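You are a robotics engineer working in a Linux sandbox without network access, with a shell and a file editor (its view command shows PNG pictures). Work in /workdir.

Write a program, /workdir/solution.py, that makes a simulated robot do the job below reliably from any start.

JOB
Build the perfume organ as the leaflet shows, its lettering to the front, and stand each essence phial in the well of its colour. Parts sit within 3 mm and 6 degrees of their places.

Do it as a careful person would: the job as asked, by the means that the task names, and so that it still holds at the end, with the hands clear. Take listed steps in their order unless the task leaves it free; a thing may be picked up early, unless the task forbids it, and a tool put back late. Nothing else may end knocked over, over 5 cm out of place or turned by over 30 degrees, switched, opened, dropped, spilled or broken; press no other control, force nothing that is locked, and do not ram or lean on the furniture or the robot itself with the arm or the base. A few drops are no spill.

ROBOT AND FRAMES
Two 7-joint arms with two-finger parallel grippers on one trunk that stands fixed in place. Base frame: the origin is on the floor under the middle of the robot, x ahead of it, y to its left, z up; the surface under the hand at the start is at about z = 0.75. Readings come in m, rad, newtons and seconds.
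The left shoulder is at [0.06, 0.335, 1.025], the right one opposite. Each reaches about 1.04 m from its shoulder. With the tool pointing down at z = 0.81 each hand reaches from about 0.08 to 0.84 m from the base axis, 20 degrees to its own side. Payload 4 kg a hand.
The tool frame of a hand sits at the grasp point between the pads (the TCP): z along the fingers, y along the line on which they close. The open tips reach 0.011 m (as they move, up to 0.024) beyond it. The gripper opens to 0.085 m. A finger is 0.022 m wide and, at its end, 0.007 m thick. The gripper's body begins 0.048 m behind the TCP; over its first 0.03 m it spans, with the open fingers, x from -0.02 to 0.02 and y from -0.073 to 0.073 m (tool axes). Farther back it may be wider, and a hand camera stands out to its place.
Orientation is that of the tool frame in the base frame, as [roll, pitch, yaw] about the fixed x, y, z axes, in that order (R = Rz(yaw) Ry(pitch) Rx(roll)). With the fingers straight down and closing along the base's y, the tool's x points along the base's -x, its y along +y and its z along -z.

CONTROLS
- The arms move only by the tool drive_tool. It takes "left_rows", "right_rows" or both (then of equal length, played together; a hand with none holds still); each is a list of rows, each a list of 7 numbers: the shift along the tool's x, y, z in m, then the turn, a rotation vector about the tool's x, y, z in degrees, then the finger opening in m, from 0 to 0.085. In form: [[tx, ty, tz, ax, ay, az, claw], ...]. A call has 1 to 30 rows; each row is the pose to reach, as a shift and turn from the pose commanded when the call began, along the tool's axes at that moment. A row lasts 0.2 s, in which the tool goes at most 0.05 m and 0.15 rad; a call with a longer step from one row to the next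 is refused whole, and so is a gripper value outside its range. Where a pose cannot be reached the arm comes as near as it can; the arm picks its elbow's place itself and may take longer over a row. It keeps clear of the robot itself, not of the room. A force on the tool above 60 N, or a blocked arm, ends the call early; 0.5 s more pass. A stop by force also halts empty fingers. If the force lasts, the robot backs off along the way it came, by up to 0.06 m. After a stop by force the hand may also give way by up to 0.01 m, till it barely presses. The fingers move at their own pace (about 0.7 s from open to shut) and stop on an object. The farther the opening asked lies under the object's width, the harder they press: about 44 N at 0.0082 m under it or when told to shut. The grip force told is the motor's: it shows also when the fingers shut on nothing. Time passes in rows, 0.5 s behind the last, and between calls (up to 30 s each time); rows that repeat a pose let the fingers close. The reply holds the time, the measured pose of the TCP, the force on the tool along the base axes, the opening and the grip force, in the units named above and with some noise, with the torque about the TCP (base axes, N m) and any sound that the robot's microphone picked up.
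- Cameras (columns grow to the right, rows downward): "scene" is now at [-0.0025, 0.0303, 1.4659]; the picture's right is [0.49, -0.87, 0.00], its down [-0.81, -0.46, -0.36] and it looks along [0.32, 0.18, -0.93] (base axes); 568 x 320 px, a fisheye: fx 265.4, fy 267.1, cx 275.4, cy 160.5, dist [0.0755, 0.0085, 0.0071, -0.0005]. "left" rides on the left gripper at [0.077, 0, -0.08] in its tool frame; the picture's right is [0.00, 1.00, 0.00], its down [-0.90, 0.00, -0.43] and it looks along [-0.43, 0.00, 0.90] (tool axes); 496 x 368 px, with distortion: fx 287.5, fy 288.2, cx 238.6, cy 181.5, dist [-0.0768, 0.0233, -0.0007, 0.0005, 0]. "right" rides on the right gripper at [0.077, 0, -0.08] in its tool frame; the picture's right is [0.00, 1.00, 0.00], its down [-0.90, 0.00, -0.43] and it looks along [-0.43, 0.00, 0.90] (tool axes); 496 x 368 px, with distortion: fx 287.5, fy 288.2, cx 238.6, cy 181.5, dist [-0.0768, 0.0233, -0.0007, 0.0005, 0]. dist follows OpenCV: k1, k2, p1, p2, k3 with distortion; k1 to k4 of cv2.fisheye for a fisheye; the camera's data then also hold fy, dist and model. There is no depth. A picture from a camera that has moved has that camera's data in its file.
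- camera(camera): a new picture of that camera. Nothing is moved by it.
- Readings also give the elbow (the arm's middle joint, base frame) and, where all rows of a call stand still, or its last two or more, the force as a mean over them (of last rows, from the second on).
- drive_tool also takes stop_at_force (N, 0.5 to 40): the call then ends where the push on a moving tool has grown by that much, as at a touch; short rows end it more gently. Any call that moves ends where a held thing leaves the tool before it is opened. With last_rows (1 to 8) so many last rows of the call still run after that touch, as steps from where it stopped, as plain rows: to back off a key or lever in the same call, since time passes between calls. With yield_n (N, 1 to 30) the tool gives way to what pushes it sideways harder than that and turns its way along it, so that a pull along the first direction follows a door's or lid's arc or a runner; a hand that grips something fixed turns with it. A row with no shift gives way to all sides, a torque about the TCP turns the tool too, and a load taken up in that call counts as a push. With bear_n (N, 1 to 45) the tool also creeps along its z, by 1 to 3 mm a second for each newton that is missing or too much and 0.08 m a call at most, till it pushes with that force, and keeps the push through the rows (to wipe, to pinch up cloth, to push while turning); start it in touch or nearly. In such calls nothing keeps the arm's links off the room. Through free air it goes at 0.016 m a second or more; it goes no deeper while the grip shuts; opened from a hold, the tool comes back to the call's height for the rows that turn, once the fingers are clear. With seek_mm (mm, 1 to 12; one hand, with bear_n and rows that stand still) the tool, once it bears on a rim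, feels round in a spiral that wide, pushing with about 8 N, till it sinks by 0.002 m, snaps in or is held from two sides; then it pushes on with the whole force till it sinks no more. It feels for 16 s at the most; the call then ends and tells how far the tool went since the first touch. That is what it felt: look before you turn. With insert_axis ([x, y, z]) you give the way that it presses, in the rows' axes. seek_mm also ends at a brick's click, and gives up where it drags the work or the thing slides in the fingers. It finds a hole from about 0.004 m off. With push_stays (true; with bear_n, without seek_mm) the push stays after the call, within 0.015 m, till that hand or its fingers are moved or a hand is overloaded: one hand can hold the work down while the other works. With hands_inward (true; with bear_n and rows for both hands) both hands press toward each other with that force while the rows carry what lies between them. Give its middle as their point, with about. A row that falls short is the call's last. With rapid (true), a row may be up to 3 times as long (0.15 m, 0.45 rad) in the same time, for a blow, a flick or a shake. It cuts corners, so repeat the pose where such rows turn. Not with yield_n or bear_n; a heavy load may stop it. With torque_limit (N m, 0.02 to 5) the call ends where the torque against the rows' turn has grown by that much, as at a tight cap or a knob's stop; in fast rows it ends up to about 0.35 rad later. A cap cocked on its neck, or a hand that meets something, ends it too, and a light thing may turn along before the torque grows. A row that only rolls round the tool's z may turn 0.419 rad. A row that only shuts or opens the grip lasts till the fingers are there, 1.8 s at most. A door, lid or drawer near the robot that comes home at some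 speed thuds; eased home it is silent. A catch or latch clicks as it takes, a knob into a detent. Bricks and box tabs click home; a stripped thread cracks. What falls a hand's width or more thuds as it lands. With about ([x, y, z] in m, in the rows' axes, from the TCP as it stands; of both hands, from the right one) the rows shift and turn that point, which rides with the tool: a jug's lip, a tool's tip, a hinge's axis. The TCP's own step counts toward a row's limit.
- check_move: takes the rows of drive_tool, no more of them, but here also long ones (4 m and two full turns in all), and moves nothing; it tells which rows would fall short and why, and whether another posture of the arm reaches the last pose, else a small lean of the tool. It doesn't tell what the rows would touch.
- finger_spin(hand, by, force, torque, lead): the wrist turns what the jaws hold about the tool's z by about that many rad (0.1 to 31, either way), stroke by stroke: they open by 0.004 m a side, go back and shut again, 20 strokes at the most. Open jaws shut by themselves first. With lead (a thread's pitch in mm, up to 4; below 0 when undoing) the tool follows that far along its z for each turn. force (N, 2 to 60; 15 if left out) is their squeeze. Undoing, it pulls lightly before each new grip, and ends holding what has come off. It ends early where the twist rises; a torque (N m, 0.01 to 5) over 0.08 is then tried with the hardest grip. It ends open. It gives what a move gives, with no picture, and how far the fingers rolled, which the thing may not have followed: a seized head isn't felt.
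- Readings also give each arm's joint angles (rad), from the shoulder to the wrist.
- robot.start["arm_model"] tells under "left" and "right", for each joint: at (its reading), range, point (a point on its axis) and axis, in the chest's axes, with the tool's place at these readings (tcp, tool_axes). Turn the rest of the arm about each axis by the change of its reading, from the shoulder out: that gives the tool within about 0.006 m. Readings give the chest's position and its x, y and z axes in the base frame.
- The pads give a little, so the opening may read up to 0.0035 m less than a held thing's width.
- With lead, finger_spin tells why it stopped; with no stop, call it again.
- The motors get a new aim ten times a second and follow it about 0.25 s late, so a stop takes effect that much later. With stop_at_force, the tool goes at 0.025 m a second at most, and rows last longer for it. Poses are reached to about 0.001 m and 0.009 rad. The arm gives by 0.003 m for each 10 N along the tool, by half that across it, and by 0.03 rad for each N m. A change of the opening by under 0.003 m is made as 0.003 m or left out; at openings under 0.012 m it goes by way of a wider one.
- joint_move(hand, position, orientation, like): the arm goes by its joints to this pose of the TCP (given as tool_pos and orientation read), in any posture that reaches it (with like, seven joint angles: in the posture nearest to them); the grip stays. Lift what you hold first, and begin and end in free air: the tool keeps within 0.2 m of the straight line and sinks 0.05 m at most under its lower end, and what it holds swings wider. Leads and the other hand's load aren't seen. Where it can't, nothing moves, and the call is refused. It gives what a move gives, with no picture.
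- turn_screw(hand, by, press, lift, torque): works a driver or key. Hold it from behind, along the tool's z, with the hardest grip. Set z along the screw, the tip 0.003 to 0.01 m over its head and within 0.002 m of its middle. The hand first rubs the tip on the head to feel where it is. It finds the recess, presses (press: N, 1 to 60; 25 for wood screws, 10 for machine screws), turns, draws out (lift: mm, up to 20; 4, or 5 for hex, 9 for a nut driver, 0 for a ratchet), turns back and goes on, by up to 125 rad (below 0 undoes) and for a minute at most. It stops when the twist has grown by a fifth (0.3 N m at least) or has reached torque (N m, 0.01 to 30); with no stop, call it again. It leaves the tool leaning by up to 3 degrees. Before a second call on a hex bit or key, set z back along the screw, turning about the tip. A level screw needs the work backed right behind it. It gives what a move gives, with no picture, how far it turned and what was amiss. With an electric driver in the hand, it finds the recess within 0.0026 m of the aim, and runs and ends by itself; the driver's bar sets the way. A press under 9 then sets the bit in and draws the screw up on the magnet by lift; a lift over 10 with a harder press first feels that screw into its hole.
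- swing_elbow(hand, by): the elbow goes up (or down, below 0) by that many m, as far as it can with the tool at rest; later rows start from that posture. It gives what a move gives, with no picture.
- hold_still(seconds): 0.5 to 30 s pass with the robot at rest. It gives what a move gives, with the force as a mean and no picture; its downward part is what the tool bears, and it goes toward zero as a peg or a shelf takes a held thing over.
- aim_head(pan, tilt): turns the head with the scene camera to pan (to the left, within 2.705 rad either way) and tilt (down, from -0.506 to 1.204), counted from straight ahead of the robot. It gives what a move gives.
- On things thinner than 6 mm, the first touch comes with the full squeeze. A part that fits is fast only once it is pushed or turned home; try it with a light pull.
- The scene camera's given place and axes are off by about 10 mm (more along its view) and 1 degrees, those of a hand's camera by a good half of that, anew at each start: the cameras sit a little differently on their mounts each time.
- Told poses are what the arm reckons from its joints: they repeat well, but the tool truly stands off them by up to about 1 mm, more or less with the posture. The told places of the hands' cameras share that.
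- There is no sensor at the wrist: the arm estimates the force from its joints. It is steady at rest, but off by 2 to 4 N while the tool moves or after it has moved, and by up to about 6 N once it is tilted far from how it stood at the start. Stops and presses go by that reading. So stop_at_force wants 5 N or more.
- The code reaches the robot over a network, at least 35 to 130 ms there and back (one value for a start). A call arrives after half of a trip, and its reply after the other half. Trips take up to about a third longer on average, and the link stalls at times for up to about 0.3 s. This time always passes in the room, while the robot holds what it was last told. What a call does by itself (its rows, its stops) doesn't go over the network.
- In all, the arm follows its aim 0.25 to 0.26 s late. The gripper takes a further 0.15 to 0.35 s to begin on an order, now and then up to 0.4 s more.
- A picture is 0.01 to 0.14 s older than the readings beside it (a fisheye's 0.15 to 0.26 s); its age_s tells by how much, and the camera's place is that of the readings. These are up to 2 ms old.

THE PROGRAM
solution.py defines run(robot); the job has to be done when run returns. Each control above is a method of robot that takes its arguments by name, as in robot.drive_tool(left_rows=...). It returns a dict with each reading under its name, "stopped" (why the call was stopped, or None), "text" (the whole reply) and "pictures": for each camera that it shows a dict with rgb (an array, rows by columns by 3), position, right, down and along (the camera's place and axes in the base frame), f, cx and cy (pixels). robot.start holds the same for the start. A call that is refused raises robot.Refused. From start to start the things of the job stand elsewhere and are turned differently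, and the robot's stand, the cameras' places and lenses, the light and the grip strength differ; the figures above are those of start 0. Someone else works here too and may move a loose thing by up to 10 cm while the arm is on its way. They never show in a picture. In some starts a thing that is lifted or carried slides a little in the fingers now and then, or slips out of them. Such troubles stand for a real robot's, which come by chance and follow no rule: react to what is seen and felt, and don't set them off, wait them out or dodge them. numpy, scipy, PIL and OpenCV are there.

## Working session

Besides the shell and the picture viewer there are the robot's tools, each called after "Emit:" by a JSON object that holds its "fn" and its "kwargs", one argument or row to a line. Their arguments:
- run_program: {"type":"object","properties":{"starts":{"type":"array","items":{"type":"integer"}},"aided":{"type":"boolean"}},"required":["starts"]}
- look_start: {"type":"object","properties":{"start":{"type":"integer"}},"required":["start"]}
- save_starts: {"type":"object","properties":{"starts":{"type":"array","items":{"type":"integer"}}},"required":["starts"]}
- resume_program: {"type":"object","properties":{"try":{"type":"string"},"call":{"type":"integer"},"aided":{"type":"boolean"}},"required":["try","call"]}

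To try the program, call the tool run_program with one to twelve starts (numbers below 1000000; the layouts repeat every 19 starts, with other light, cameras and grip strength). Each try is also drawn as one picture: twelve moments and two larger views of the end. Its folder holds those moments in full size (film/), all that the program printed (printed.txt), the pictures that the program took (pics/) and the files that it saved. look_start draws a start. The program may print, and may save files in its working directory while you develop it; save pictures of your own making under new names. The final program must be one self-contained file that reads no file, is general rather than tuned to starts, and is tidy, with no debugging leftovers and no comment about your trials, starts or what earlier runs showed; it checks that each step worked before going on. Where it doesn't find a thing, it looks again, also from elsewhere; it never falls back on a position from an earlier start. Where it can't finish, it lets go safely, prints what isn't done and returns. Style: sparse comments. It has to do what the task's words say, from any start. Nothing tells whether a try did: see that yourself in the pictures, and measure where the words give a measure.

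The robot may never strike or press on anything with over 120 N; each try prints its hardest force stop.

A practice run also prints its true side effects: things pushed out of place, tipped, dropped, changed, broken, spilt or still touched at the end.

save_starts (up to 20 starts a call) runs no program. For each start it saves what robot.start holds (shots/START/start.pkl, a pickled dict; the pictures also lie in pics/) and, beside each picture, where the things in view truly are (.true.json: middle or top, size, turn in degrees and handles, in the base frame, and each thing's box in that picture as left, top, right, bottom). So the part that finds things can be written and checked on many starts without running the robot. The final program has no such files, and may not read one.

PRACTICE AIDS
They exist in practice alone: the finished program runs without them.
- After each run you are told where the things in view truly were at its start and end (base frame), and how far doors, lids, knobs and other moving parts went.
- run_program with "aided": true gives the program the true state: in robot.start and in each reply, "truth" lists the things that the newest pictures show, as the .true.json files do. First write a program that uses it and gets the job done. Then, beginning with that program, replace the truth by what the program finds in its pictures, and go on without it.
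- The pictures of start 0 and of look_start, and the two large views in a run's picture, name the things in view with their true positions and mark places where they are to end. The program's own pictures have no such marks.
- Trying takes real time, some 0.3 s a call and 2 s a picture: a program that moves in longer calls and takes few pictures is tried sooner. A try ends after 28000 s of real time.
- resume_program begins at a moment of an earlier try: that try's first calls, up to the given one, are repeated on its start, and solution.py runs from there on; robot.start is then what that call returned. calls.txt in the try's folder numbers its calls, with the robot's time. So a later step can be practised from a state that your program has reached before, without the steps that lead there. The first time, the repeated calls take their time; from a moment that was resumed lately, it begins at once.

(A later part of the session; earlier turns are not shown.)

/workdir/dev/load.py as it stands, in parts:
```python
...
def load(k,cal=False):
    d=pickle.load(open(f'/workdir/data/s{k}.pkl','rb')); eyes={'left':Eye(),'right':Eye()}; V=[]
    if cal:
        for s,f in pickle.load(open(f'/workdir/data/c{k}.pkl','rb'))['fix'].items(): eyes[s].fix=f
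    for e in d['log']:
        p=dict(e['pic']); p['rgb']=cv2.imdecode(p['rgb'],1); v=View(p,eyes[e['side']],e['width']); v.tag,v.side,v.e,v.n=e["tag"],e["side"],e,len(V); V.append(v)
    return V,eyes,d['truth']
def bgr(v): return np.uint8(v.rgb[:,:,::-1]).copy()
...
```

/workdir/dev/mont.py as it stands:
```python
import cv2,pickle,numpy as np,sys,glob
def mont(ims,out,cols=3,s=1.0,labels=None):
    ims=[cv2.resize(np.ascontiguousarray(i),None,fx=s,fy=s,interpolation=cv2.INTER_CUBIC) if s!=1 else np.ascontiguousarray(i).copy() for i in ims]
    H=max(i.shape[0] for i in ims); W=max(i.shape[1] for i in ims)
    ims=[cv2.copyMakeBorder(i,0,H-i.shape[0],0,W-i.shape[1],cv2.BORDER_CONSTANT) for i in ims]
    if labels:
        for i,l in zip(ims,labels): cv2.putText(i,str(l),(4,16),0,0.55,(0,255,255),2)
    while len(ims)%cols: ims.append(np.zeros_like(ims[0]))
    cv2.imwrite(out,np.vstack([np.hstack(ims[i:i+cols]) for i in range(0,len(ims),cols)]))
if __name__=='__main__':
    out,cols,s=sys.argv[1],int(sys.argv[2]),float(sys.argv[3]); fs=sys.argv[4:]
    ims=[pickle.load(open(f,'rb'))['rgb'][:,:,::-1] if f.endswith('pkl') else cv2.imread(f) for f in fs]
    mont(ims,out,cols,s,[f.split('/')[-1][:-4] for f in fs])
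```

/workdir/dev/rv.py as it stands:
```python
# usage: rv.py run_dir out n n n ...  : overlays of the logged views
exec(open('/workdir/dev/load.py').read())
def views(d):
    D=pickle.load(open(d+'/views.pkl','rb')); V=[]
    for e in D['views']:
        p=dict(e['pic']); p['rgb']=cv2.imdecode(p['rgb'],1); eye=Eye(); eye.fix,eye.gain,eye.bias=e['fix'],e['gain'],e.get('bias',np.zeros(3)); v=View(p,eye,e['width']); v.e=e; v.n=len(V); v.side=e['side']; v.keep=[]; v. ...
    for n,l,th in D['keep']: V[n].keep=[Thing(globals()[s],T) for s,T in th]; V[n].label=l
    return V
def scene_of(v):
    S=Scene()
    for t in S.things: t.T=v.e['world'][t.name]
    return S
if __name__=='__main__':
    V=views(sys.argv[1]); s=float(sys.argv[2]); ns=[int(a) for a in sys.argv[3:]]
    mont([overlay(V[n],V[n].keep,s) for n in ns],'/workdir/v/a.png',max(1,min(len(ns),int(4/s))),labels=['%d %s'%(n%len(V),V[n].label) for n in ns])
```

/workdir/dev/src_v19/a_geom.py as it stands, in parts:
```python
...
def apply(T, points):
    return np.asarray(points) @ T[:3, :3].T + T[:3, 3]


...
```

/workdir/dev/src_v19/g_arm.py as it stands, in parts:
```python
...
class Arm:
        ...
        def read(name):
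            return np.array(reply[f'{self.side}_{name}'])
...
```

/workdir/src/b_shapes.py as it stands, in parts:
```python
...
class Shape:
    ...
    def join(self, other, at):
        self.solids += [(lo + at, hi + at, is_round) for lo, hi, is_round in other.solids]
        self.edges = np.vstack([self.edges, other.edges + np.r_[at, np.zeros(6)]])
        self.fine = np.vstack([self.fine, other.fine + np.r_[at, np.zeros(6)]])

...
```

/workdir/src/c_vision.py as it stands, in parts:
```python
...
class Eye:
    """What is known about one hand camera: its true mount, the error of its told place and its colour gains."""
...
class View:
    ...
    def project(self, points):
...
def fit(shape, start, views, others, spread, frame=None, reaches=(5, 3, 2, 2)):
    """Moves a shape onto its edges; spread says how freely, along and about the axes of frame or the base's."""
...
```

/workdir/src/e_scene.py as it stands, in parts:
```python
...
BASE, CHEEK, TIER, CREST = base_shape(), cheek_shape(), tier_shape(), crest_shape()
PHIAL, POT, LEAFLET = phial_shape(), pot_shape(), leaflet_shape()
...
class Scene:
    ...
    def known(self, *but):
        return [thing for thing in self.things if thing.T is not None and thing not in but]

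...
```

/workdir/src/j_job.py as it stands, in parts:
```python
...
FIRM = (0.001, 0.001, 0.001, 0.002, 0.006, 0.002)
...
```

View /workdir/v/b.png

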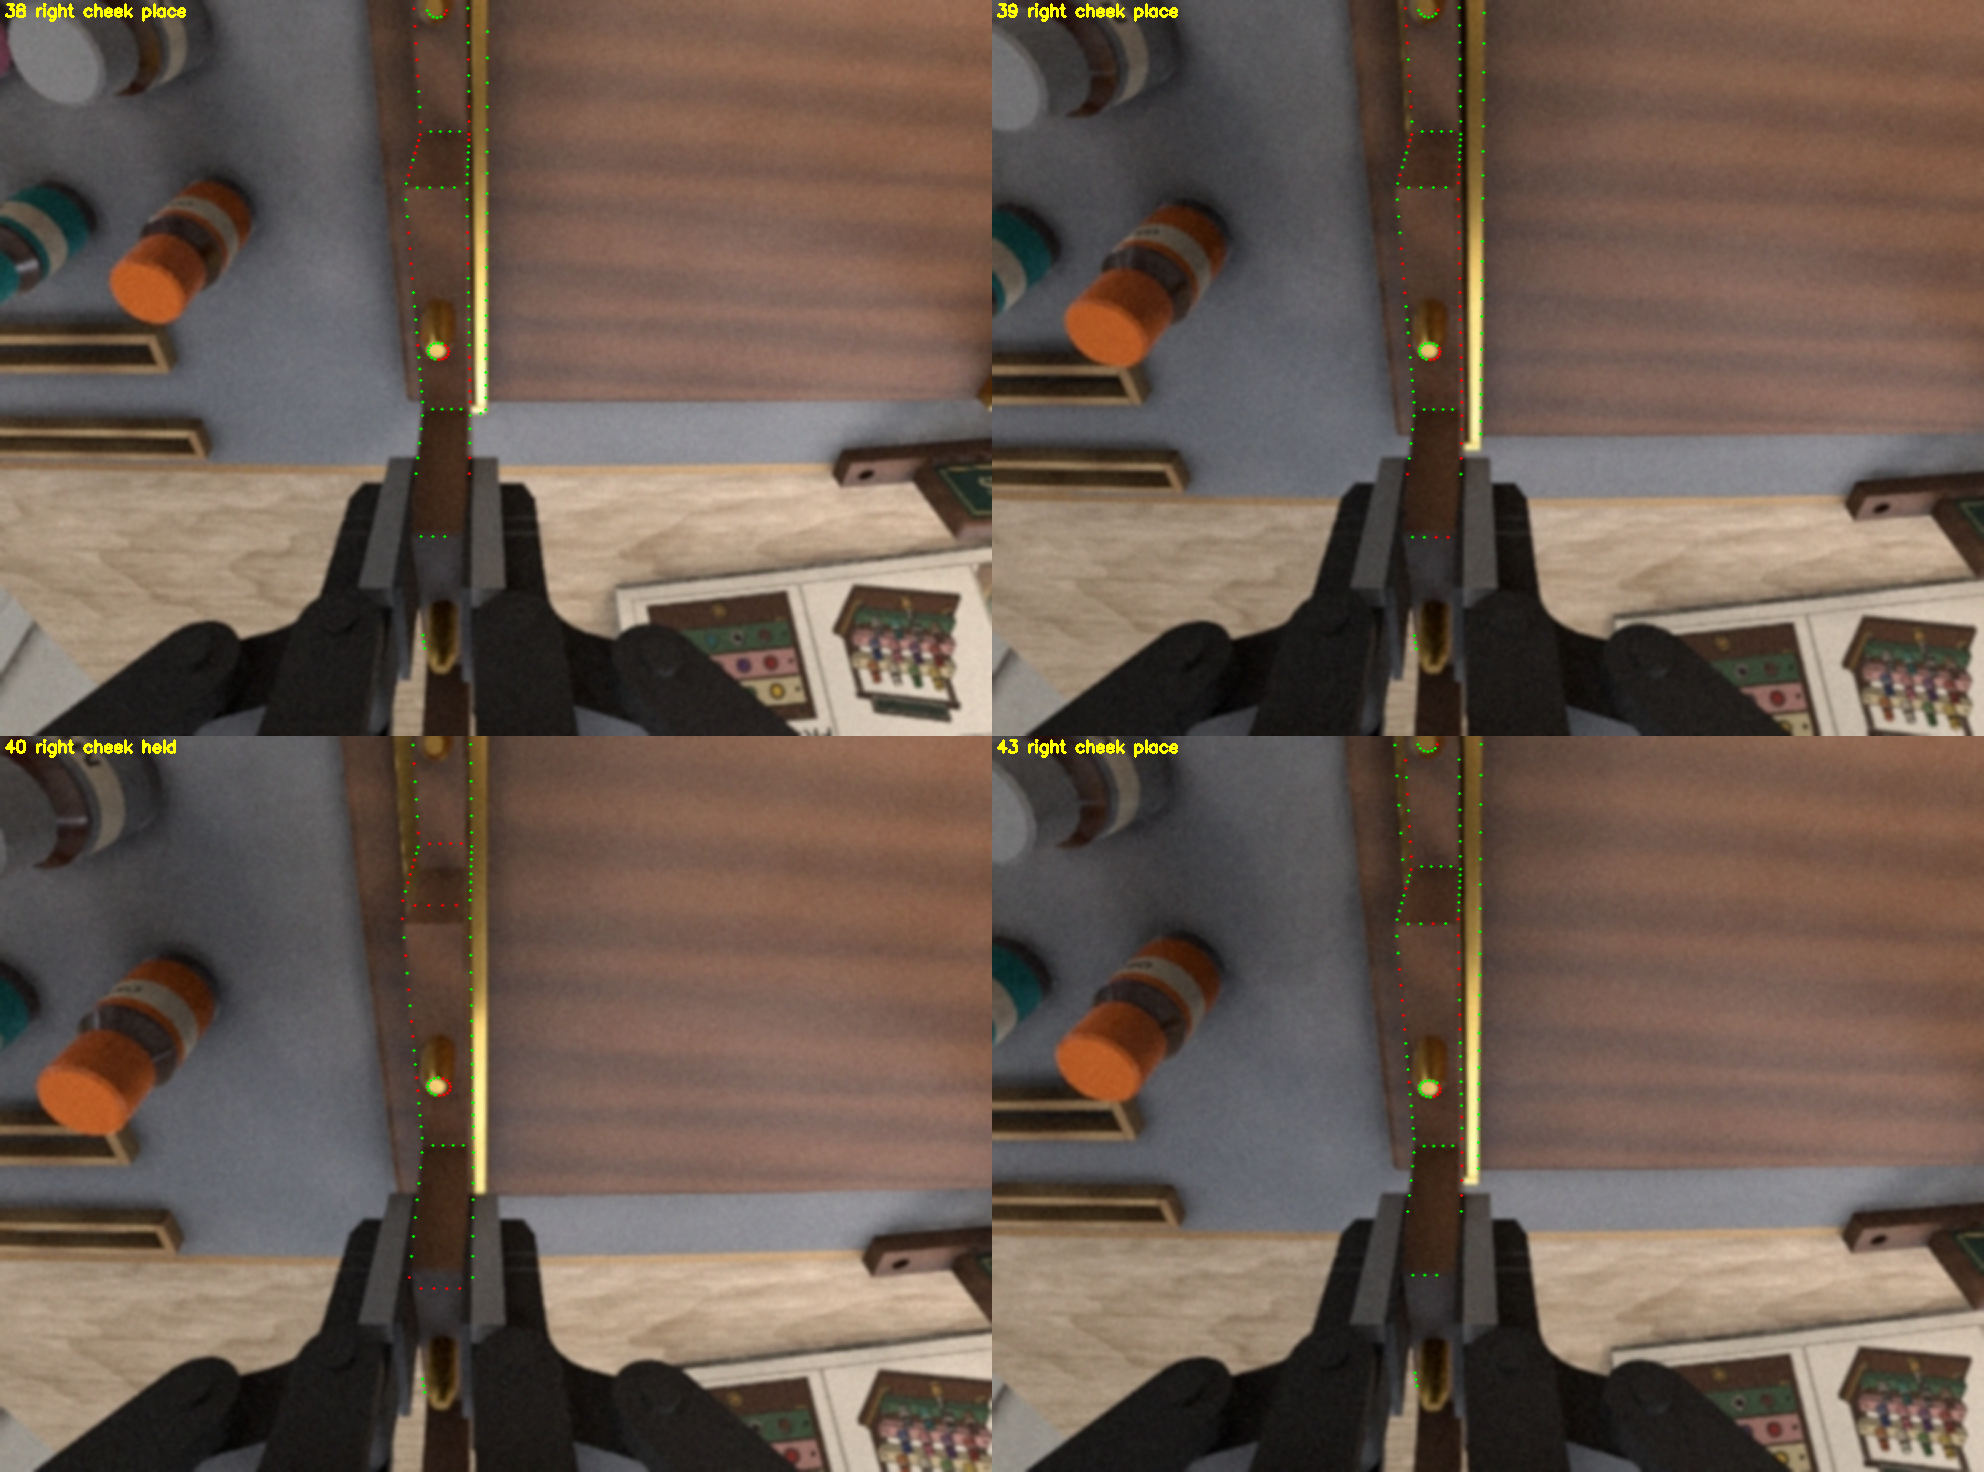

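View /workdir/v/a.png

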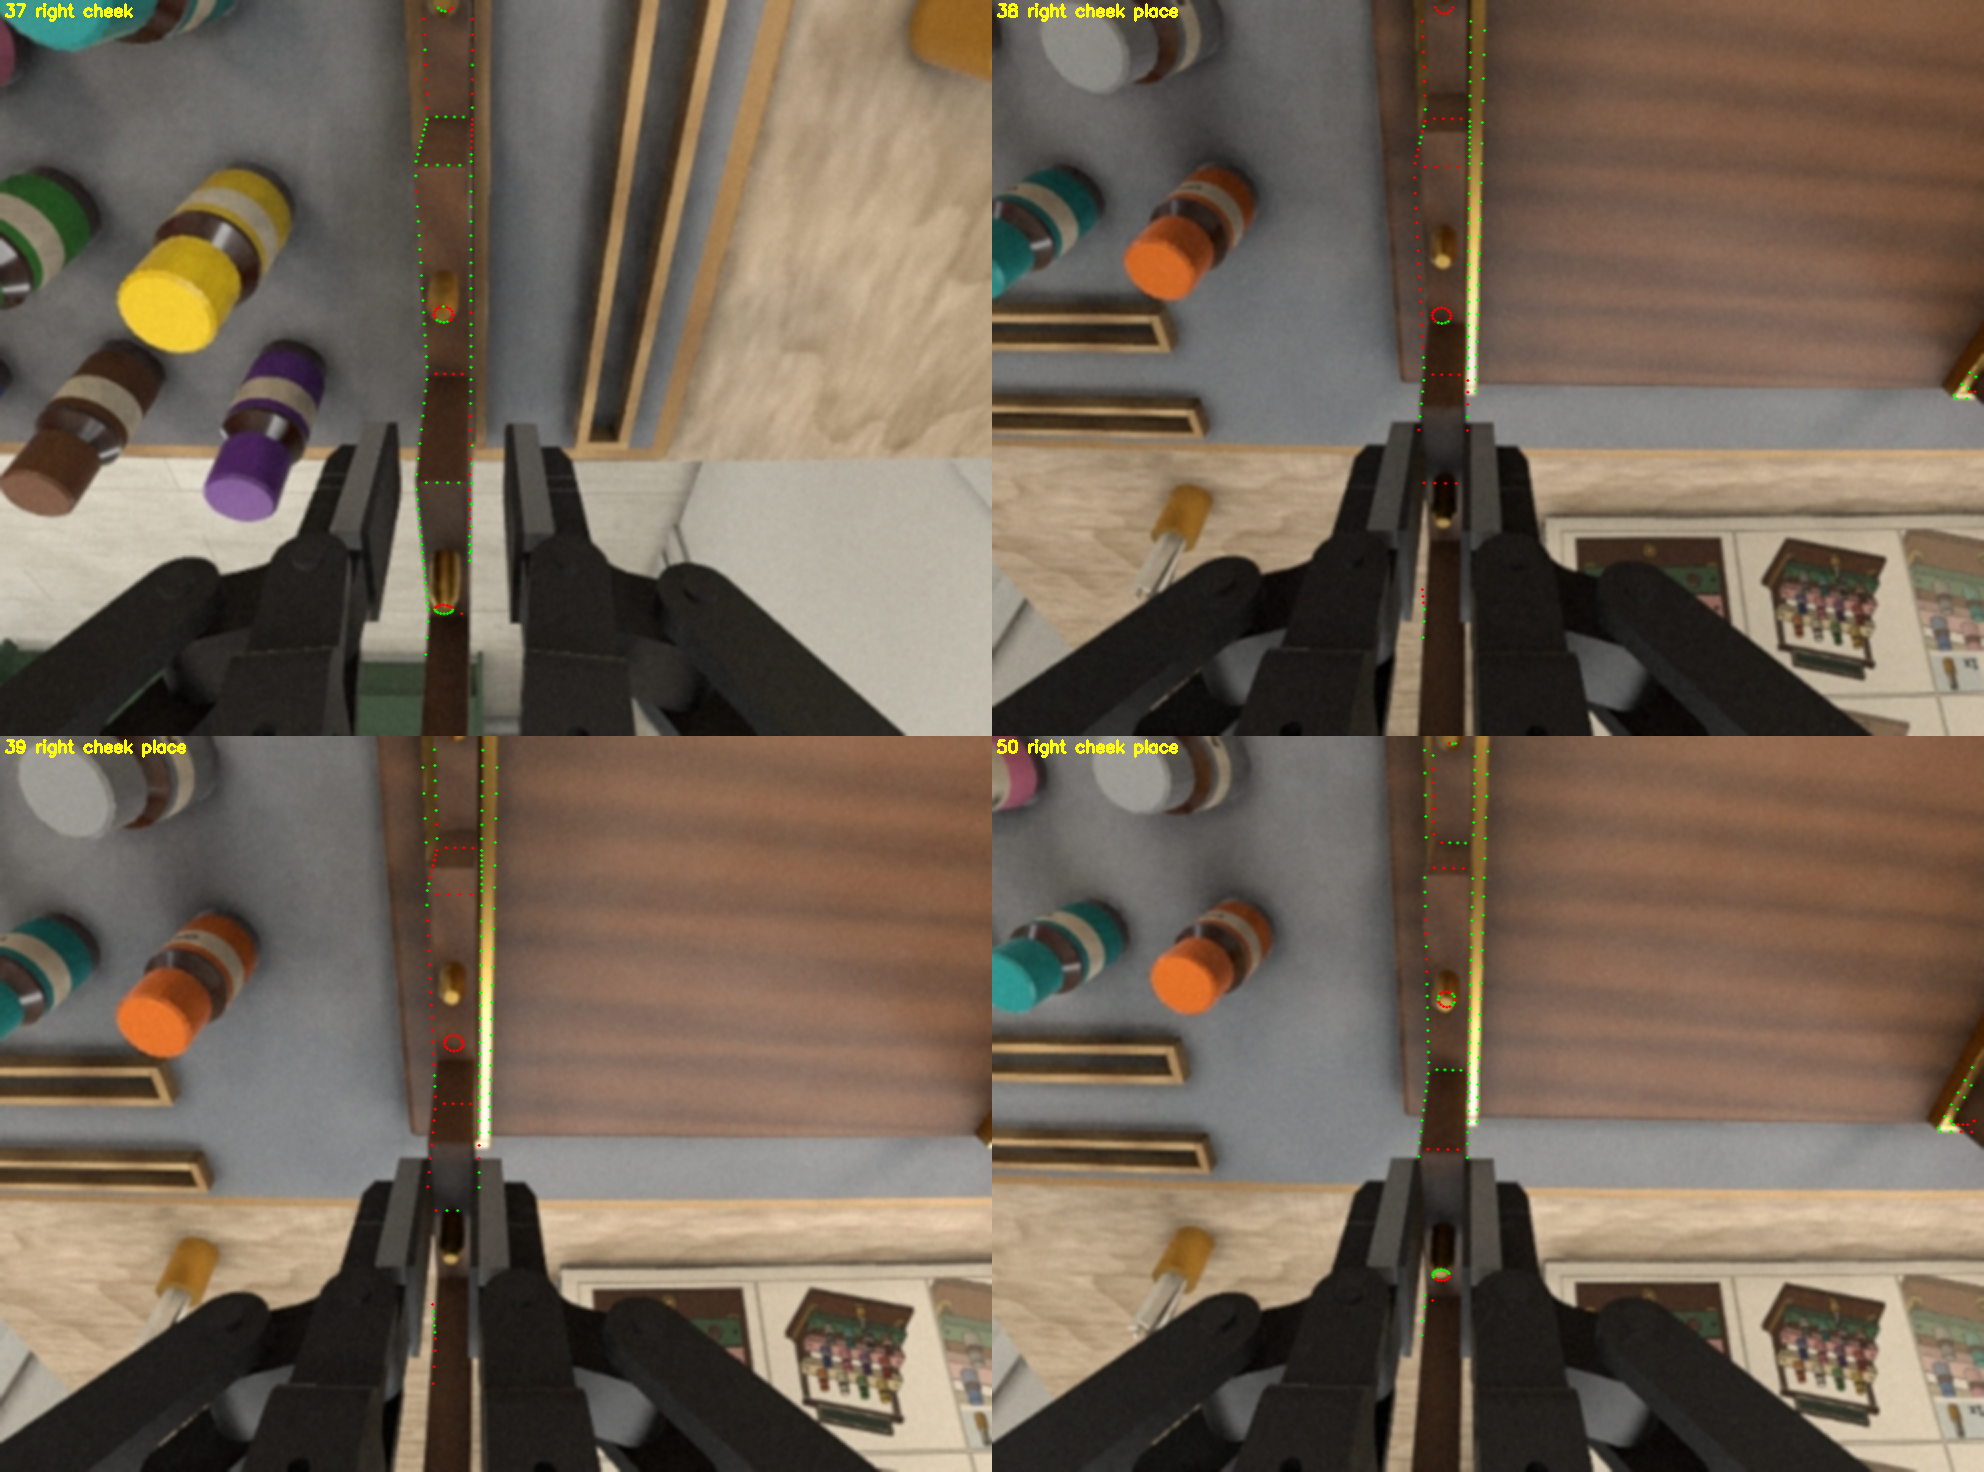

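```bash
cd /workdir && awk '/^cream tier left 2.0 call 151/{p=1} p{print; n++} n>42{exit}' runs/039_start112/log.txt | cut -c1-170; python3 dev/rv.py runs/039_start112 2 59 60 61 62
```

```text
cream tier left 2.0 call 151
  confirm cream tier [56] 1.00 1.00 234 hue 0.2 [-0.4 -0.6  0.3 -0.4 -0.1  0.6]
  confirm cream tier [57] 1.00 1.00 163 hue 0.3 [ 0.2  0.1 -0.  -0.9 -0.   0. ]
  confirm cream tier [58] 1.00 1.00 141 hue 0.2 [ 0.1 -0.   0.1  0.5 -0.1 -0.6]
 grip 44.0 [-0.3  0.4  1.2]
   refit | 0.21 0.20 129 [ 0.3 -0.5  1.5 -0.  -1.6 -0.5] | 0.33 0.28 131 [ 4.2 -1.6 -2.6 -0.2 36.  -0.2]
 hand 59 0.21 0.20 129 [ 0.7  0.5 -1.4 -0.1  1.6  0.5]
 seat 0.95 309 [ 0.3  0.2 -0.   0.1 -0.2  2.4]
   refit | 0.21 0.17 128 [ 0.3 -1.9  0.9 -0.1 -1.8  0.5] | 0.33 0.24 130 [ 3.9 -1.2 -4.  -0.2 44.6  0.1]
 SLID 60 0.21 0.17 128 [ 0.5  1.9 -0.8  0.   1.8 -0.5]
 seat 0.93 282 [ 0.5 -0.3  0.4 -0.   0.6 -0.6]
   refit | 0.22 0.21 127 [ -0.3  -0.7   1.6  -0.1 -23.6  -0.4] | 0.30 0.25 131 [-6.4 -0.  -2.4 -0.1 49.6 -1. ]
 SLID 61 0.22 0.21 127 [-0.4  0.7 -1.7 -0.2 23.6  0.4]
 high 10.8 [  0.3  -0.9   7.8   1.4 -25.1   1.9]
 BLOCKED [ 0.6 -0.2  6.2  2.1 -2.7  3.2] [-3.4  0.1  1.9] stopped in row 14 
   refit | 0.24 0.21 127 [-0.2 -0.   0.5 -0.  -0.8 -0.1] | 0.32 0.28 131 [ 3.9  0.7 -4.9  0.1 47.3 -1.8]
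 hand 62 0.24 0.21 127 [-0.1  0.  -0.5 -0.   0.8  0.1]
 seat 0.90 297 [ 0.9  0.2  1.3 -0.1  0.7  1.2]
   refit | 0.22 0.18 124 [-0.2 -0.1  0.4 -0.  -0.1  0.2] | 0.31 0.21 130 [-5.7  0.7 -4.4  0.1 66.   0.1]
 hand 63 0.22 0.18 124 [-0.1  0.1 -0.5 -0.   0.1 -0.2]
 seat 0.58 273 [ 0.9 -0.1  0.7 -0.6  0.2 -1.7]
   refit | 0.20 0.18 124 [ 0.  -0.1  0.1 -0.  -4.9  0.3] | 0.28 0.19 131 [-5.5  0.7 -5.1  0.  50.1 -0.7]
 hand 64 0.20 0.18 124 [-0.1  0.1 -0.1  0.   4.9 -0.3]
 high 9.5 [ -0.1  -0.7   8.   -7.2 -10.8  -0.9]
 BLOCKED [-0.3 -0.4  7.7 -5.7 -4.5 -0.9] [-4.2  0.3  2.6] stopped in row 11 
 SEEK [-0.2 -2.5  6.7 -4.  -8.7  8.8] [-6.  -1.4  4.4] None
   refit | 0.19 0.17 124 [  0.3  -0.5   1.   -0.1 -11.3   0.2] | 0.31 0.21 131 [-6.1  0.9 -5.6  0.2 51.1  1.2]
 hand 65 0.19 0.17 124 [ 0.2  0.5 -1.  -0.  11.3 -0.2]
 high 10.2 [ -0.1  -2.9   7.8  -5.  -18.8   9.1]
   refit | 0.21 0.20 125 [-0.2 -0.5  0.4 -0.1  2.7 -1.5] | 0.33 0.13 129 [-1.2  0.6 -3.5  0.  47.6  0.6]
 hand 66 0.21 0.20 125 [-0.1  0.5 -0.4 -0.4 -2.7  1.4]
 seat 0.59 300 [ 0.6  0.3  0.9 -0.1  0.5  3.4]
   refit | 0.25 0.29 124 [ 0.3 -0.3  1.6 -0.1  0.8 -1.3] | 0.28 0.30 122 [ 0.2 -0.4  2.4 -0.  15.4 -1.9]
 hand 67 0.25 0.29 124 [ 0.6  0.3 -1.5 -0.3 -0.8  1.3]
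 seat 0.50 259 [ 0.5 -0.1  0.2 -0.5 -0.1 -0.8]
   refit | 0.22 0.21 123 [ 0.  -0.1  0.7 -0.   0.7 -0.4] | 0.25 0.11 114 [-3.4 -0.5  2.5 -0.2 68.1  0.9]
 hand 68 0.22 0.21 123 [ 0.2  0.1 -0.7 -0.1 -0.7  0.4]
 high 12.1 [ 0.2 -0.4 11.8 -8.8 -1.3 -2.8]
 BLOCKED [ 0.3 -0.3 10.6 -8.  -1.4 -2.5] [-3.7 -0.4  2.2] stopped in row 9 (
 SEEK [ -2.9  -7.6   7.1  -8.1   6.3 -25.8] [-6.  -1.5  7.9] None
   refit | 0.22 0.19 123 [ 0.1 -0.2  0.4  0.  -3.3 -0.4] | 0.23 0.17 115 [ -5.4   0.1  -1.   -0.2 125.3   1.5]
 hand 69 0.22 0.19 123 [ 0.1  0.2 -0.4 -0.1  3.3  0.4]
 high 7.9 [ -2.7  -7.8   7.3  -7.4   3.6 -25.6]
```

View /workdir/v/a.png

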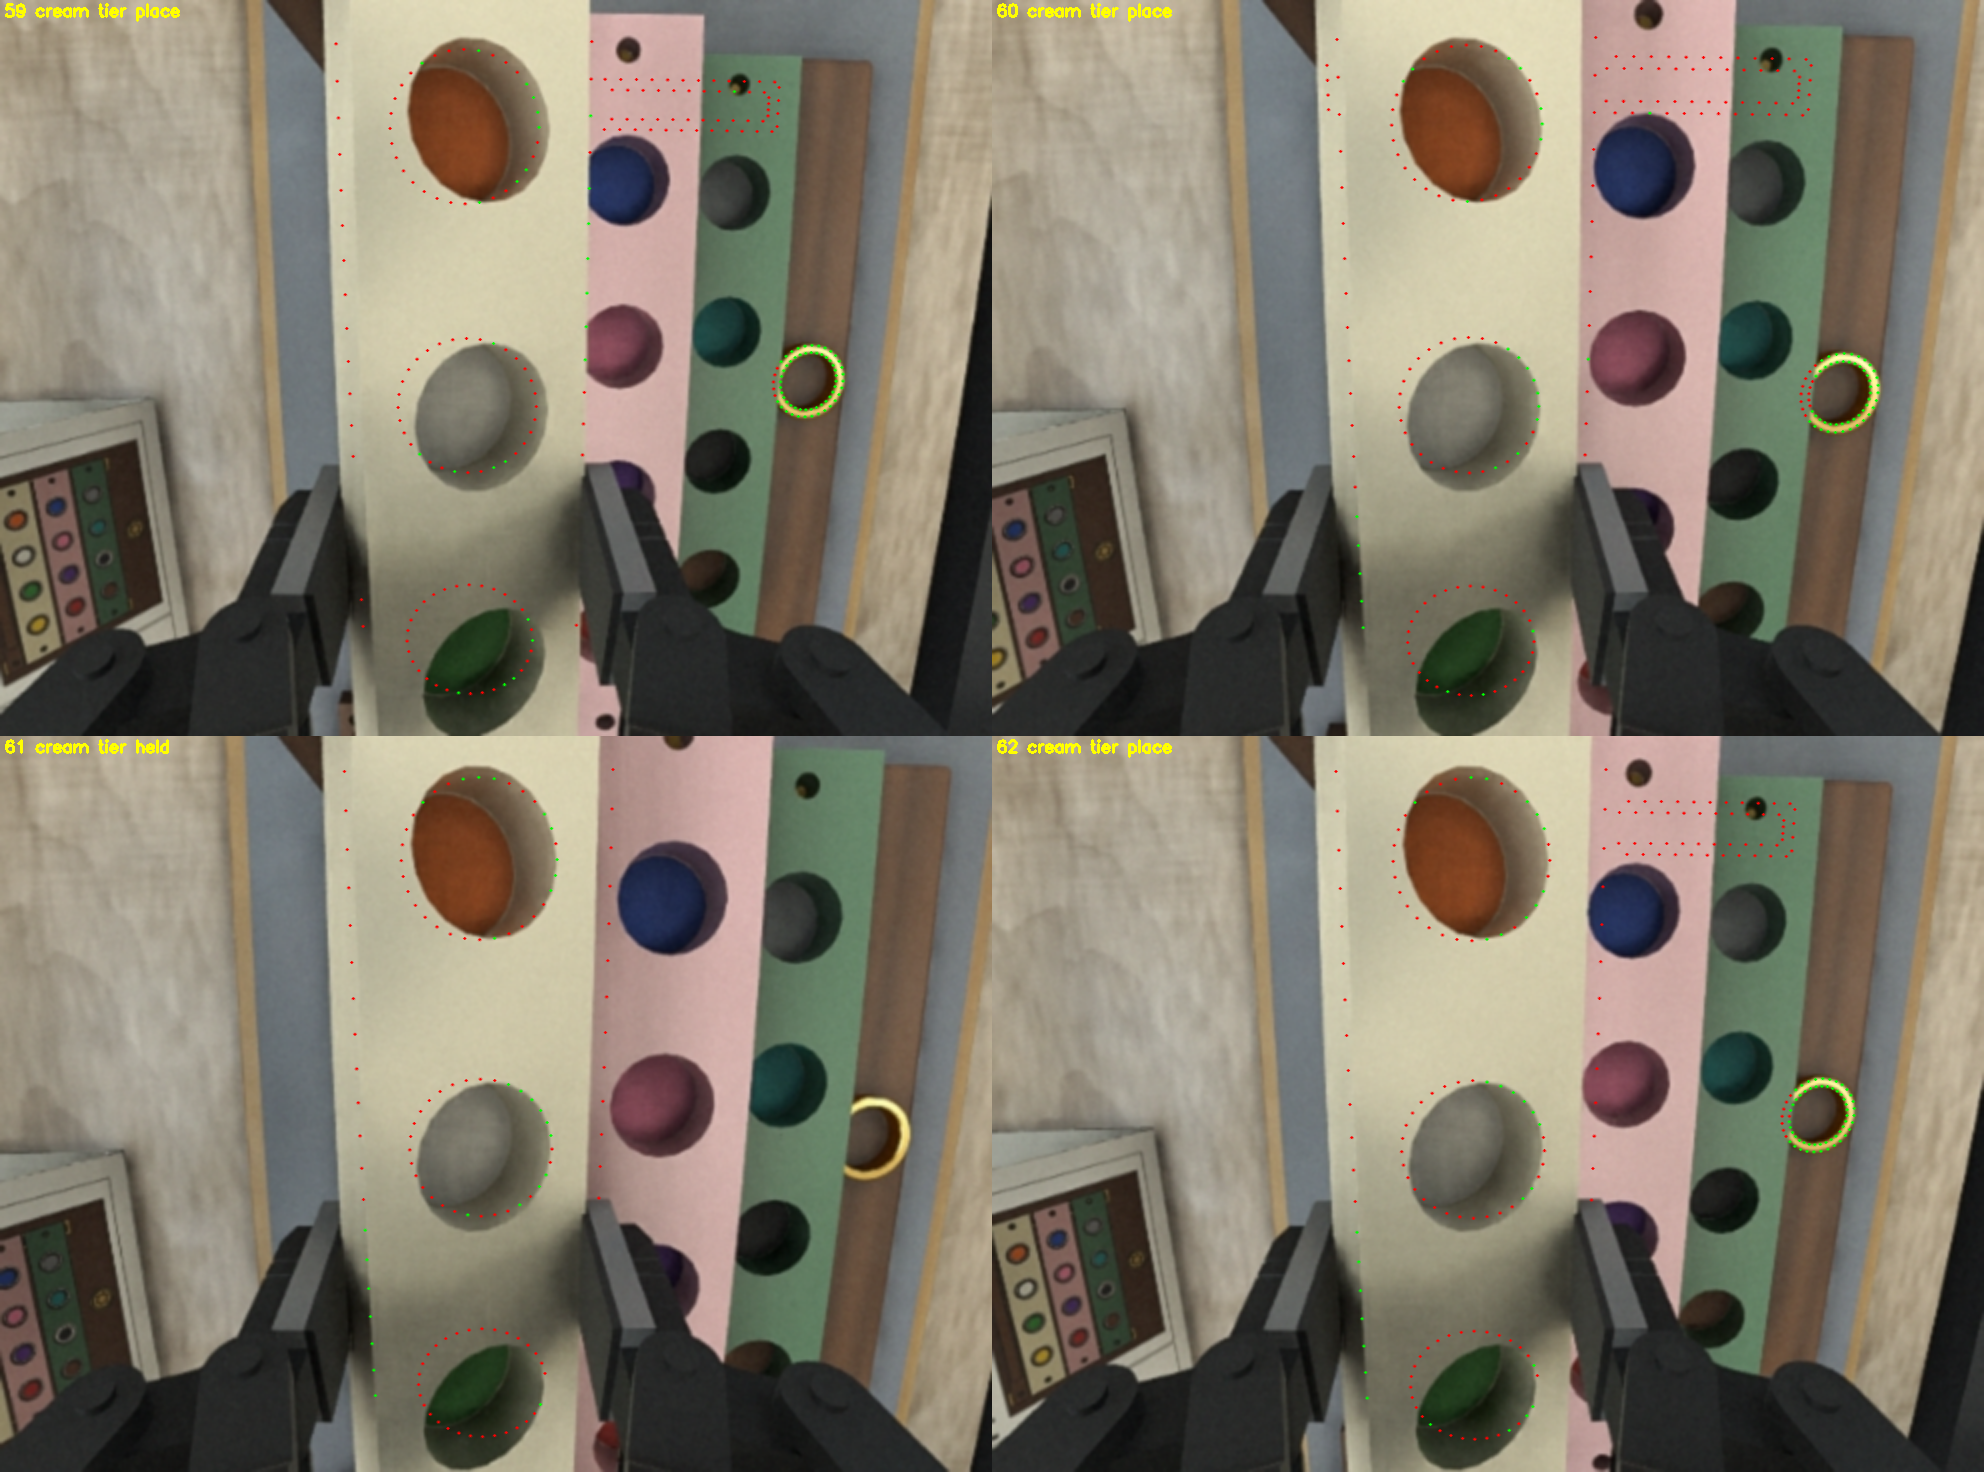

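```bash
cd /workdir && cat dev/load.py && cat > dev/held_ds.py <<'EOF'
# gathers all in-hand pictures
import glob, pickle, os
out=[]
for d in sorted(glob.glob('/workdir/runs/0[2-9]*')):
    f=d+'/views.pkl'
    if not os.path.exists(f): continue
    D=pickle.load(open(f,'rb'))
    K={}
    for n,l,th in D['keep']:
        if l.endswith(' held'): K[n]=th[0][1]
    prev=None; seq=0
    for n,e in enumerate(D['views']):
        if e.get('held') and e.get('grip') is not None and n in K:
            if prev!=n-1: seq+=1
            prev=n
            e=dict(e); e['run']=os.path.basename(d); e['n']=n; e['seq']=seq; e['found']=K[n]; out.append(e)
pickle.dump(out,open('/workdir/data/held.pkl','wb'))
import collections
print(len(out),collections.Counter(e['held'].split()[-1] for e in out), len({e['run'] for e in out}))
EOF
python3 dev/held_ds.py; ls -la data
```

```text
import sys,glob,pickle,time,os; sys.path.insert(0,'/workdir/dev')
exec("".join(open(f).read() for f in sorted(glob.glob("/workdir/src/*.py"))))
dbg=lambda *a:None; seen=keep=lambda *a:None
from mont import mont
np.set_printoptions(precision=2,suppress=True,linewidth=170)
STARTS=sorted(int(f.split('/s')[-1][:-4]) for f in glob.glob('/workdir/data/s*.pkl'))
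def load(k,cal=False):
    d=pickle.load(open(f'/workdir/data/s{k}.pkl','rb')); eyes={'left':Eye(),'right':Eye()}; V=[]
    if cal:
        for s,f in pickle.load(open(f'/workdir/data/c{k}.pkl','rb'))['fix'].items(): eyes[s].fix=f
    for e in d['log']:
        p=dict(e['pic']); p['rgb']=cv2.imdecode(p['rgb'],1); v=View(p,eyes[e['side']],e['width']); v.tag,v.side,v.e,v.n=e["tag"],e["side"],e,len(V); V.append(v)
    return V,eyes,d['truth']
def bgr(v): return np.uint8(v.rgb[:,:,::-1]).copy()
def overlay(view,things,s=2,im=None):
    im=cv2.resize(bgr(view),None,fx=s,fy=s,interpolation=cv2.INTER_CUBIC) if im is None else im
    for thing in things:
        if thing.T is None: continue
        m=Matches(view,thing,[t for t in things if t is not thing],2)
        if not len(m.points): continue
        uv=view.project(apply(thing.T,m.points)); e=m.linearise(thing.T)[0]
        for a,w,r in zip(uv,m.weight,e): cv2.circle(im,tuple(int(x) for x in (a+.5)*s*16-8),14,(0,255,0) if w>.5 and abs(r)<.9 else (0,0,255),-1,cv2.LINE_AA,4)
    return im
WOOD_=np.array([118,88,72.])
def loadn(k):
    V,eyes,tr=load(k,True); c=pickle.load(open(f'/workdir/data/c{k}.pkl','rb'))
    P=np.array([[x,y,14] for x in range(-90,91,10) for y in range(-60,101,10)])*MM
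    for s in ('right','left'):
        cs=np.array([c_ for c_ in (v.colour(apply(c['base'][s],P)) for v in V if v.side==s) if c_ is not None]); eyes[s].gain=WOOD_/np.median(cs,0)
    return V,eyes,tr,c
def world(k):
    S=Scene(); w=pickle.load(open(f'/workdir/data/w{k}.pkl','rb'))
    for p in S.things: p.T=w[p.name]
    return S
2008 Counter({'phial': 1061, 'tier': 341, 'cheek': 331, 'pot': 147, 'crest': 128}) 52
total 688248
drwxr-xr-x  2 agent agent      4096 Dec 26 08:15 .
drwxr-xr-x 10 agent agent      4096 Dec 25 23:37 ..
-rw-r--r--  1 agent agent     34760 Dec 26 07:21 board.pkl
-rw-r--r--  1 agent agent       802 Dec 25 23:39 c19.pkl
-rw-r--r--  1 agent agent       802 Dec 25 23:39 c22.pkl
-rw-r--r--  1 agent agent       802 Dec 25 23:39 c30.pkl
-rw-r--r--  1 agent agent       802 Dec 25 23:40 c39.pkl
-rw-r--r--  1 agent agent       802 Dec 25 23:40 c40.pkl
-rw-r--r--  1 agent agent       802 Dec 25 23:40 c42.pkl
-rw-r--r--  1 agent agent       802 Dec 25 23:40 c44.pkl
-rw-r--r--  1 agent agent       802 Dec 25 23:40 c46.pkl
-rw-r--r--  1 agent agent       802 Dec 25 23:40 c47.pkl
-rw-r--r--  1 agent agent       802 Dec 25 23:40 c48.pkl
-rw-r--r--  1 agent agent       802 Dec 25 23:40 c50.pkl
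-rw-r--r--  1 agent agent       802 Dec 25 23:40 c51.pkl
-rw-r--r--  1 agent agent       802 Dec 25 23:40 c52.pkl
-rw-r--r--  1 agent agent       802 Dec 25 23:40 c54.pkl
-rw-r--r--  1 agent agent       802 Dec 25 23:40 c56.pkl
-rw-r--r--  1 agent agent  80252979 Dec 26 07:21 ck.pkl
-rw-r--r--  1 agent agent 515272891 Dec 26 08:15 held.pkl
-rw-r--r--  1 agent agent   7533319 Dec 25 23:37 s19.pkl
-rw-r--r--  1 agent agent   7615547 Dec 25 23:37 s22.pkl
-rw-r--r--  1 agent agent   7314491 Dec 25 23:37 s30.pkl
-rw-r--r--  1 agent agent   7128874 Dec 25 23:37 s39.pkl
-rw-r--r--  1 agent agent   7241112 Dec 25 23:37 s40.pkl
-rw-r--r--  1 agent agent   7494742 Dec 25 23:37 s42.pkl
-rw-r--r--  1 agent agent   7275350 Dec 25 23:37 s44.pkl
-rw-r--r--  1 agent agent   7122478 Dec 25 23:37 s46.pkl
-rw-r--r--  1 agent agent   7229454 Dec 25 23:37 s47.pkl
-rw-r--r--  1 agent agent   7208408 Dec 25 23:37 s48.pkl
-rw-r--r--  1 agent agent   7215145 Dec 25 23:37 s50.pkl
-rw-r--r--  1 agent agent   6822386 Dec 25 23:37 s51.pkl
-rw-r--r--  1 agent agent   7461540 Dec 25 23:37 s52.pkl
-rw-r--r--  1 agent agent   6667282 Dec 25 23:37 s54.pkl
-rw-r--r--  1 agent agent   7707615 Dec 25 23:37 s56.pkl
-rw-r--r--  1 agent agent      3783 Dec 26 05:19 w19.pkl
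-rw-r--r--  1 agent agent      3783 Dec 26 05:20 w22.pkl
-rw-r--r--  1 agent agent      3783 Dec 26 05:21 w30.pkl
-rw-r--r--  1 agent agent      3783 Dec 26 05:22 w39.pkl
-rw-r--r--  1 agent agent      3624 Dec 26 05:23 w40.pkl
-rw-r--r--  1 agent agent      3783 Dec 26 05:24 w42.pkl
-rw-r--r--  1 agent agent      3783 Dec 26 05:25 w44.pkl
-rw-r--r--  1 agent agent      3783 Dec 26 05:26 w46.pkl
-rw-r--r--  1 agent agent      3783 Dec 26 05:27 w47.pkl
-rw-r--r--  1 agent agent      3783 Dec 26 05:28 w48.pkl
-rw-r--r--  1 agent agent      3783 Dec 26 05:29 w50.pkl
-rw-r--r--  1 agent agent      3783 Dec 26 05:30 w51.pkl
-rw-r--r--  1 agent agent      3783 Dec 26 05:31 w52.pkl
-rw-r--r--  1 agent agent      3783 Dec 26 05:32 w54.pkl
-rw-r--r--  1 agent agent      3783 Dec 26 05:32 w56.pkl
```

```bash
cd /workdir && cat > dev/hl.py <<'EOF'
exec(open('/workdir/dev/load.py').read())
SH=dict(cheek=CHEEK,tier=TIER,crest=CREST,phial=PHIAL,pot=POT)
def held(kind):
    f=f'/workdir/data/held_{kind}.pkl'
    if not os.path.exists(f):
        pickle.dump([e for e in pickle.load(open('/workdir/data/held.pkl','rb')) if e['held'].split()[-1]==kind],open(f,'wb'))
    return pickle.load(open(f,'rb'))
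def view_of(e):
    p=dict(e['pic']); p['rgb']=cv2.imdecode(p['rgb'],1); eye=Eye(); eye.fix,eye.gain,eye.bias=e['fix'],e['gain'],e.get('bias',np.zeros(3))
    v=View(p,eye,e['width']); v.e=e; v.n=e['n']; return v
def known_of(e):
    S=Scene()
    for t in S.things: t.T=e['world'][t.name]
    return [t for t in S.known() if t.name!=e['held']]
def seqs(E):
    out=collections.OrderedDict()
    for e in E: out.setdefault((e['run'],e['seq']),[]).append(e)
    return list(out.values())
EOF
cat > dev/t_h1.py <<'EOF'
exec(open('/workdir/dev/hl.py').read())
for k in SH: held(k)
S=seqs(held('cheek')); print(len(S))
ims=[]
for s in S[::2][:48]:
    e=s[min(1,len(s)-1)]; v=view_of(e); cx=int(v.project(apply(v.tool,[0,0,0]))[0])
    im=cv2.resize(bgr(v)[:, cx-26:cx+26],None,fx=1.5,fy=1.5); ims.append(im)
rows=[np.hstack(ims[i:i+24]) for i in range(0,48,24)]
cv2.imwrite('/workdir/v/a.png',np.vstack(rows))
EOF
python3 dev/t_h1.py; rm data/held.pkl
```

```text
103
```

View /workdir/v/a.png

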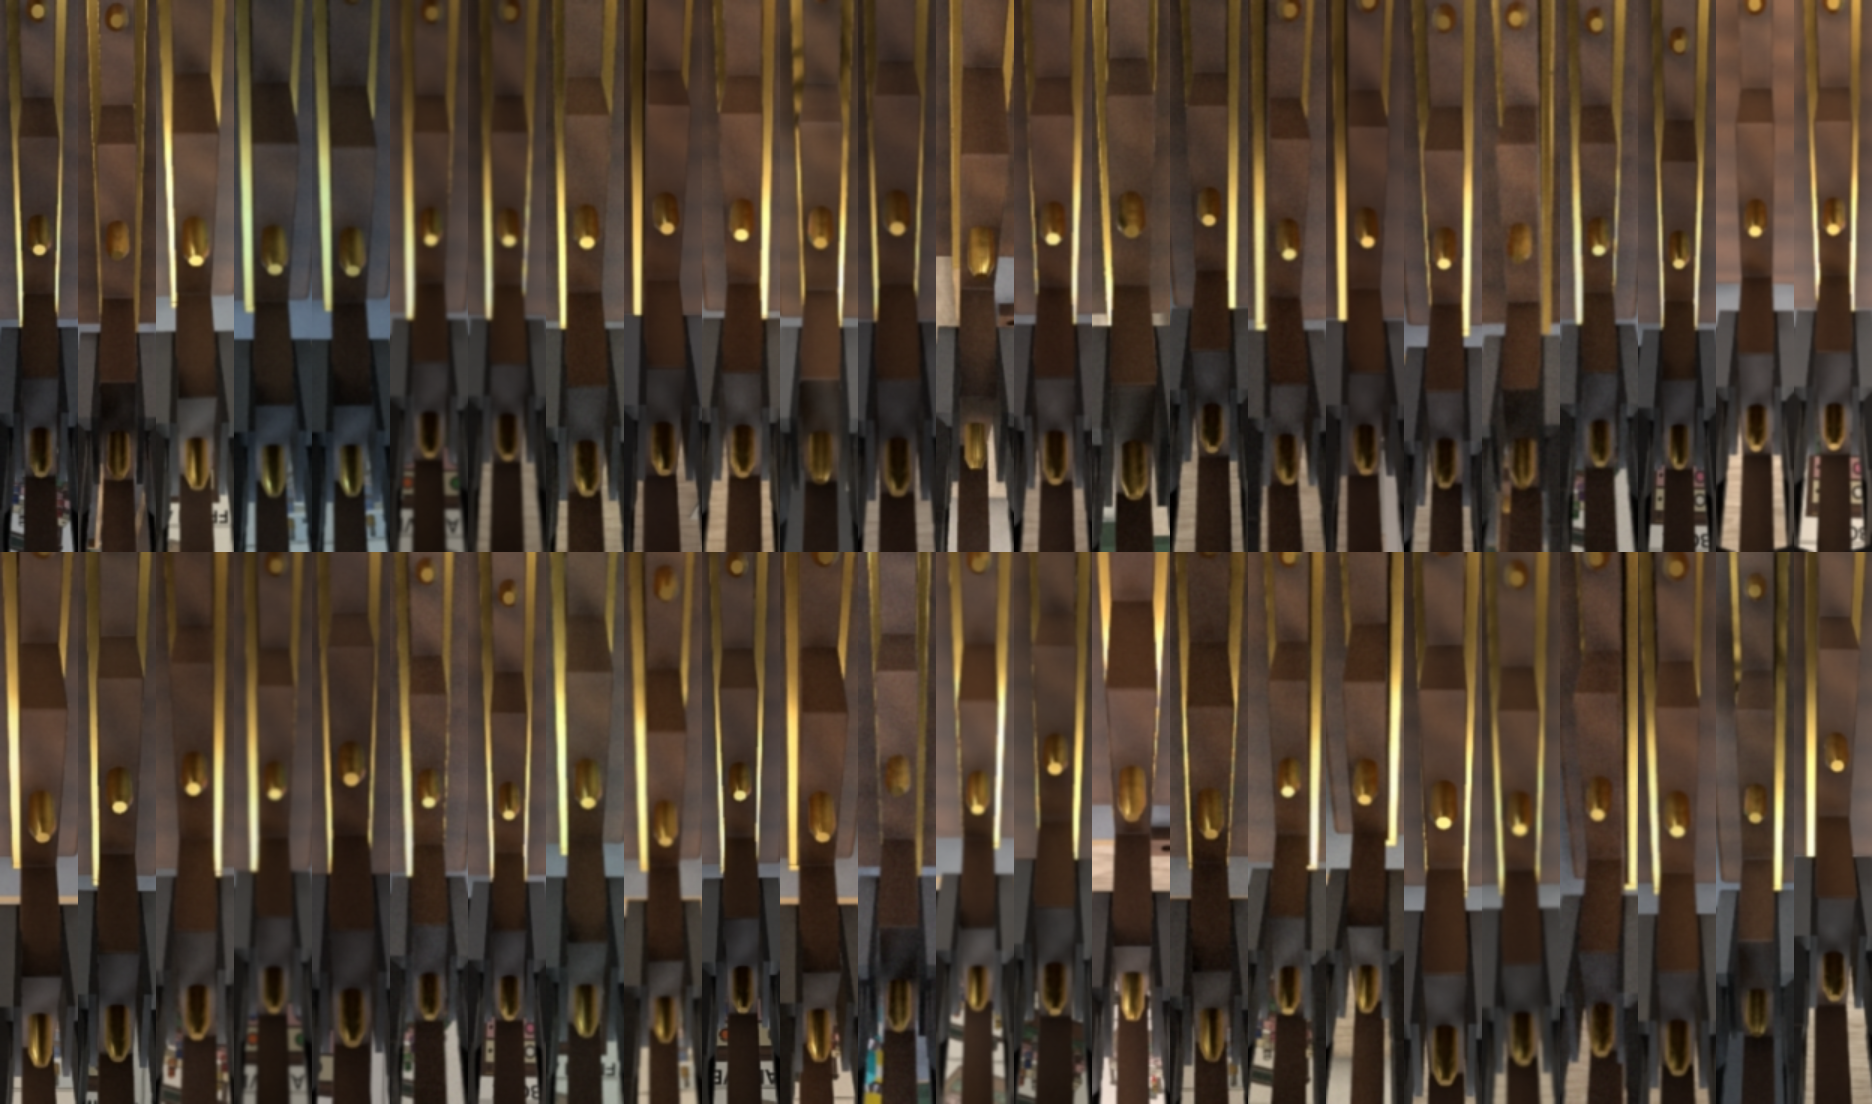

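```bash
cd /workdir && cat > dev/t_h2.py <<'EOF'
exec(open('/workdir/dev/hl.py').read())
# supports of the present gauge at the poses that the runs settled on
for k in SH:
    E=held(k); r=[]
    for e in E:
        v=view_of(e); f=fit(SH[k],e['found'],[v],known_of(e),FIRM,v.tool,(2,)); r.append((f.support,f.weakest,f.count))
    r=np.array(r); print(k,len(r),'support pct',np.percentile(r[:,0],[0,1,2,5,10,25,50]),'weakest',np.percentile(r[:,1],[0,1,2,5,10,25,50]),'count',np.percentile(r[:,2],[0,5,50]))
    low=collections.OrderedDict()
    for e,x in zip(E,r):
        if x[0]<0.55 and k!='cheek': low.setdefault((e['run'],e['held']),[]).append('%d:%.2f'%(e['n'],x[0]))
    for a,b in low.items(): print('   ',a,' '.join(b[:8]))
EOF
python3 dev/t_h2.py
```

```text
cheek 331 support pct [0.31 0.39 0.4  0.46 0.57 0.71 0.8 ] weakest [0.05 0.1  0.17 0.26 0.36 0.58 0.69] count [ 98. 103. 118.]
tier 341 support pct [0.19 0.23 0.24 0.69 0.88 0.98 1.  ] weakest [0.16 0.2  0.21 0.45 0.79 0.95 0.99] count [103. 110. 123.]
    ('036_start73', 'cream tier') 151:0.25
    ('039_start112', 'cream tier') 59:0.20 60:0.24 61:0.25 62:0.24 63:0.22 64:0.22 65:0.19 66:0.24
crest 128 support pct [0.56 0.6  0.66 0.7  0.74 0.81 0.9 ] weakest [0.   0.   0.02 0.36 0.52 0.69 0.8 ] count [43. 54. 74.]
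phial 1061 support pct [0.5  0.62 0.64 0.69 0.72 0.82 0.89] weakest [0.36 0.46 0.5  0.55 0.61 0.68 0.77] count [33. 43. 87.]
    ('023_start59', 'black phial') 140:0.50
    ('036_start91', 'white phial') 79:0.53 80:0.51
pot 147 support pct [0.11 0.16 0.19 0.36 0.52 0.69 0.88] weakest [0.01 0.02 0.1  0.31 0.5  0.61 0.83] count [23. 23. 27.]
    ('021_start27', 'strip pot') 202:0.46
    ('023_start59', 'strip pot') 157:0.52 158:0.53
    ('025_start62', 'strip pot') 368:0.54
    ('034_start62', 'strip pot') 260:0.54 262:0.54 263:0.54 277:0.54 279:0.48 280:0.50
    ('035_start72', 'strip pot') 150:0.51 155:0.34
    ('035_start75', 'strip pot') 316:0.19 317:0.21 346:0.16 347:0.11 399:0.22 400:0.44 423:0.21 424:0.16
```

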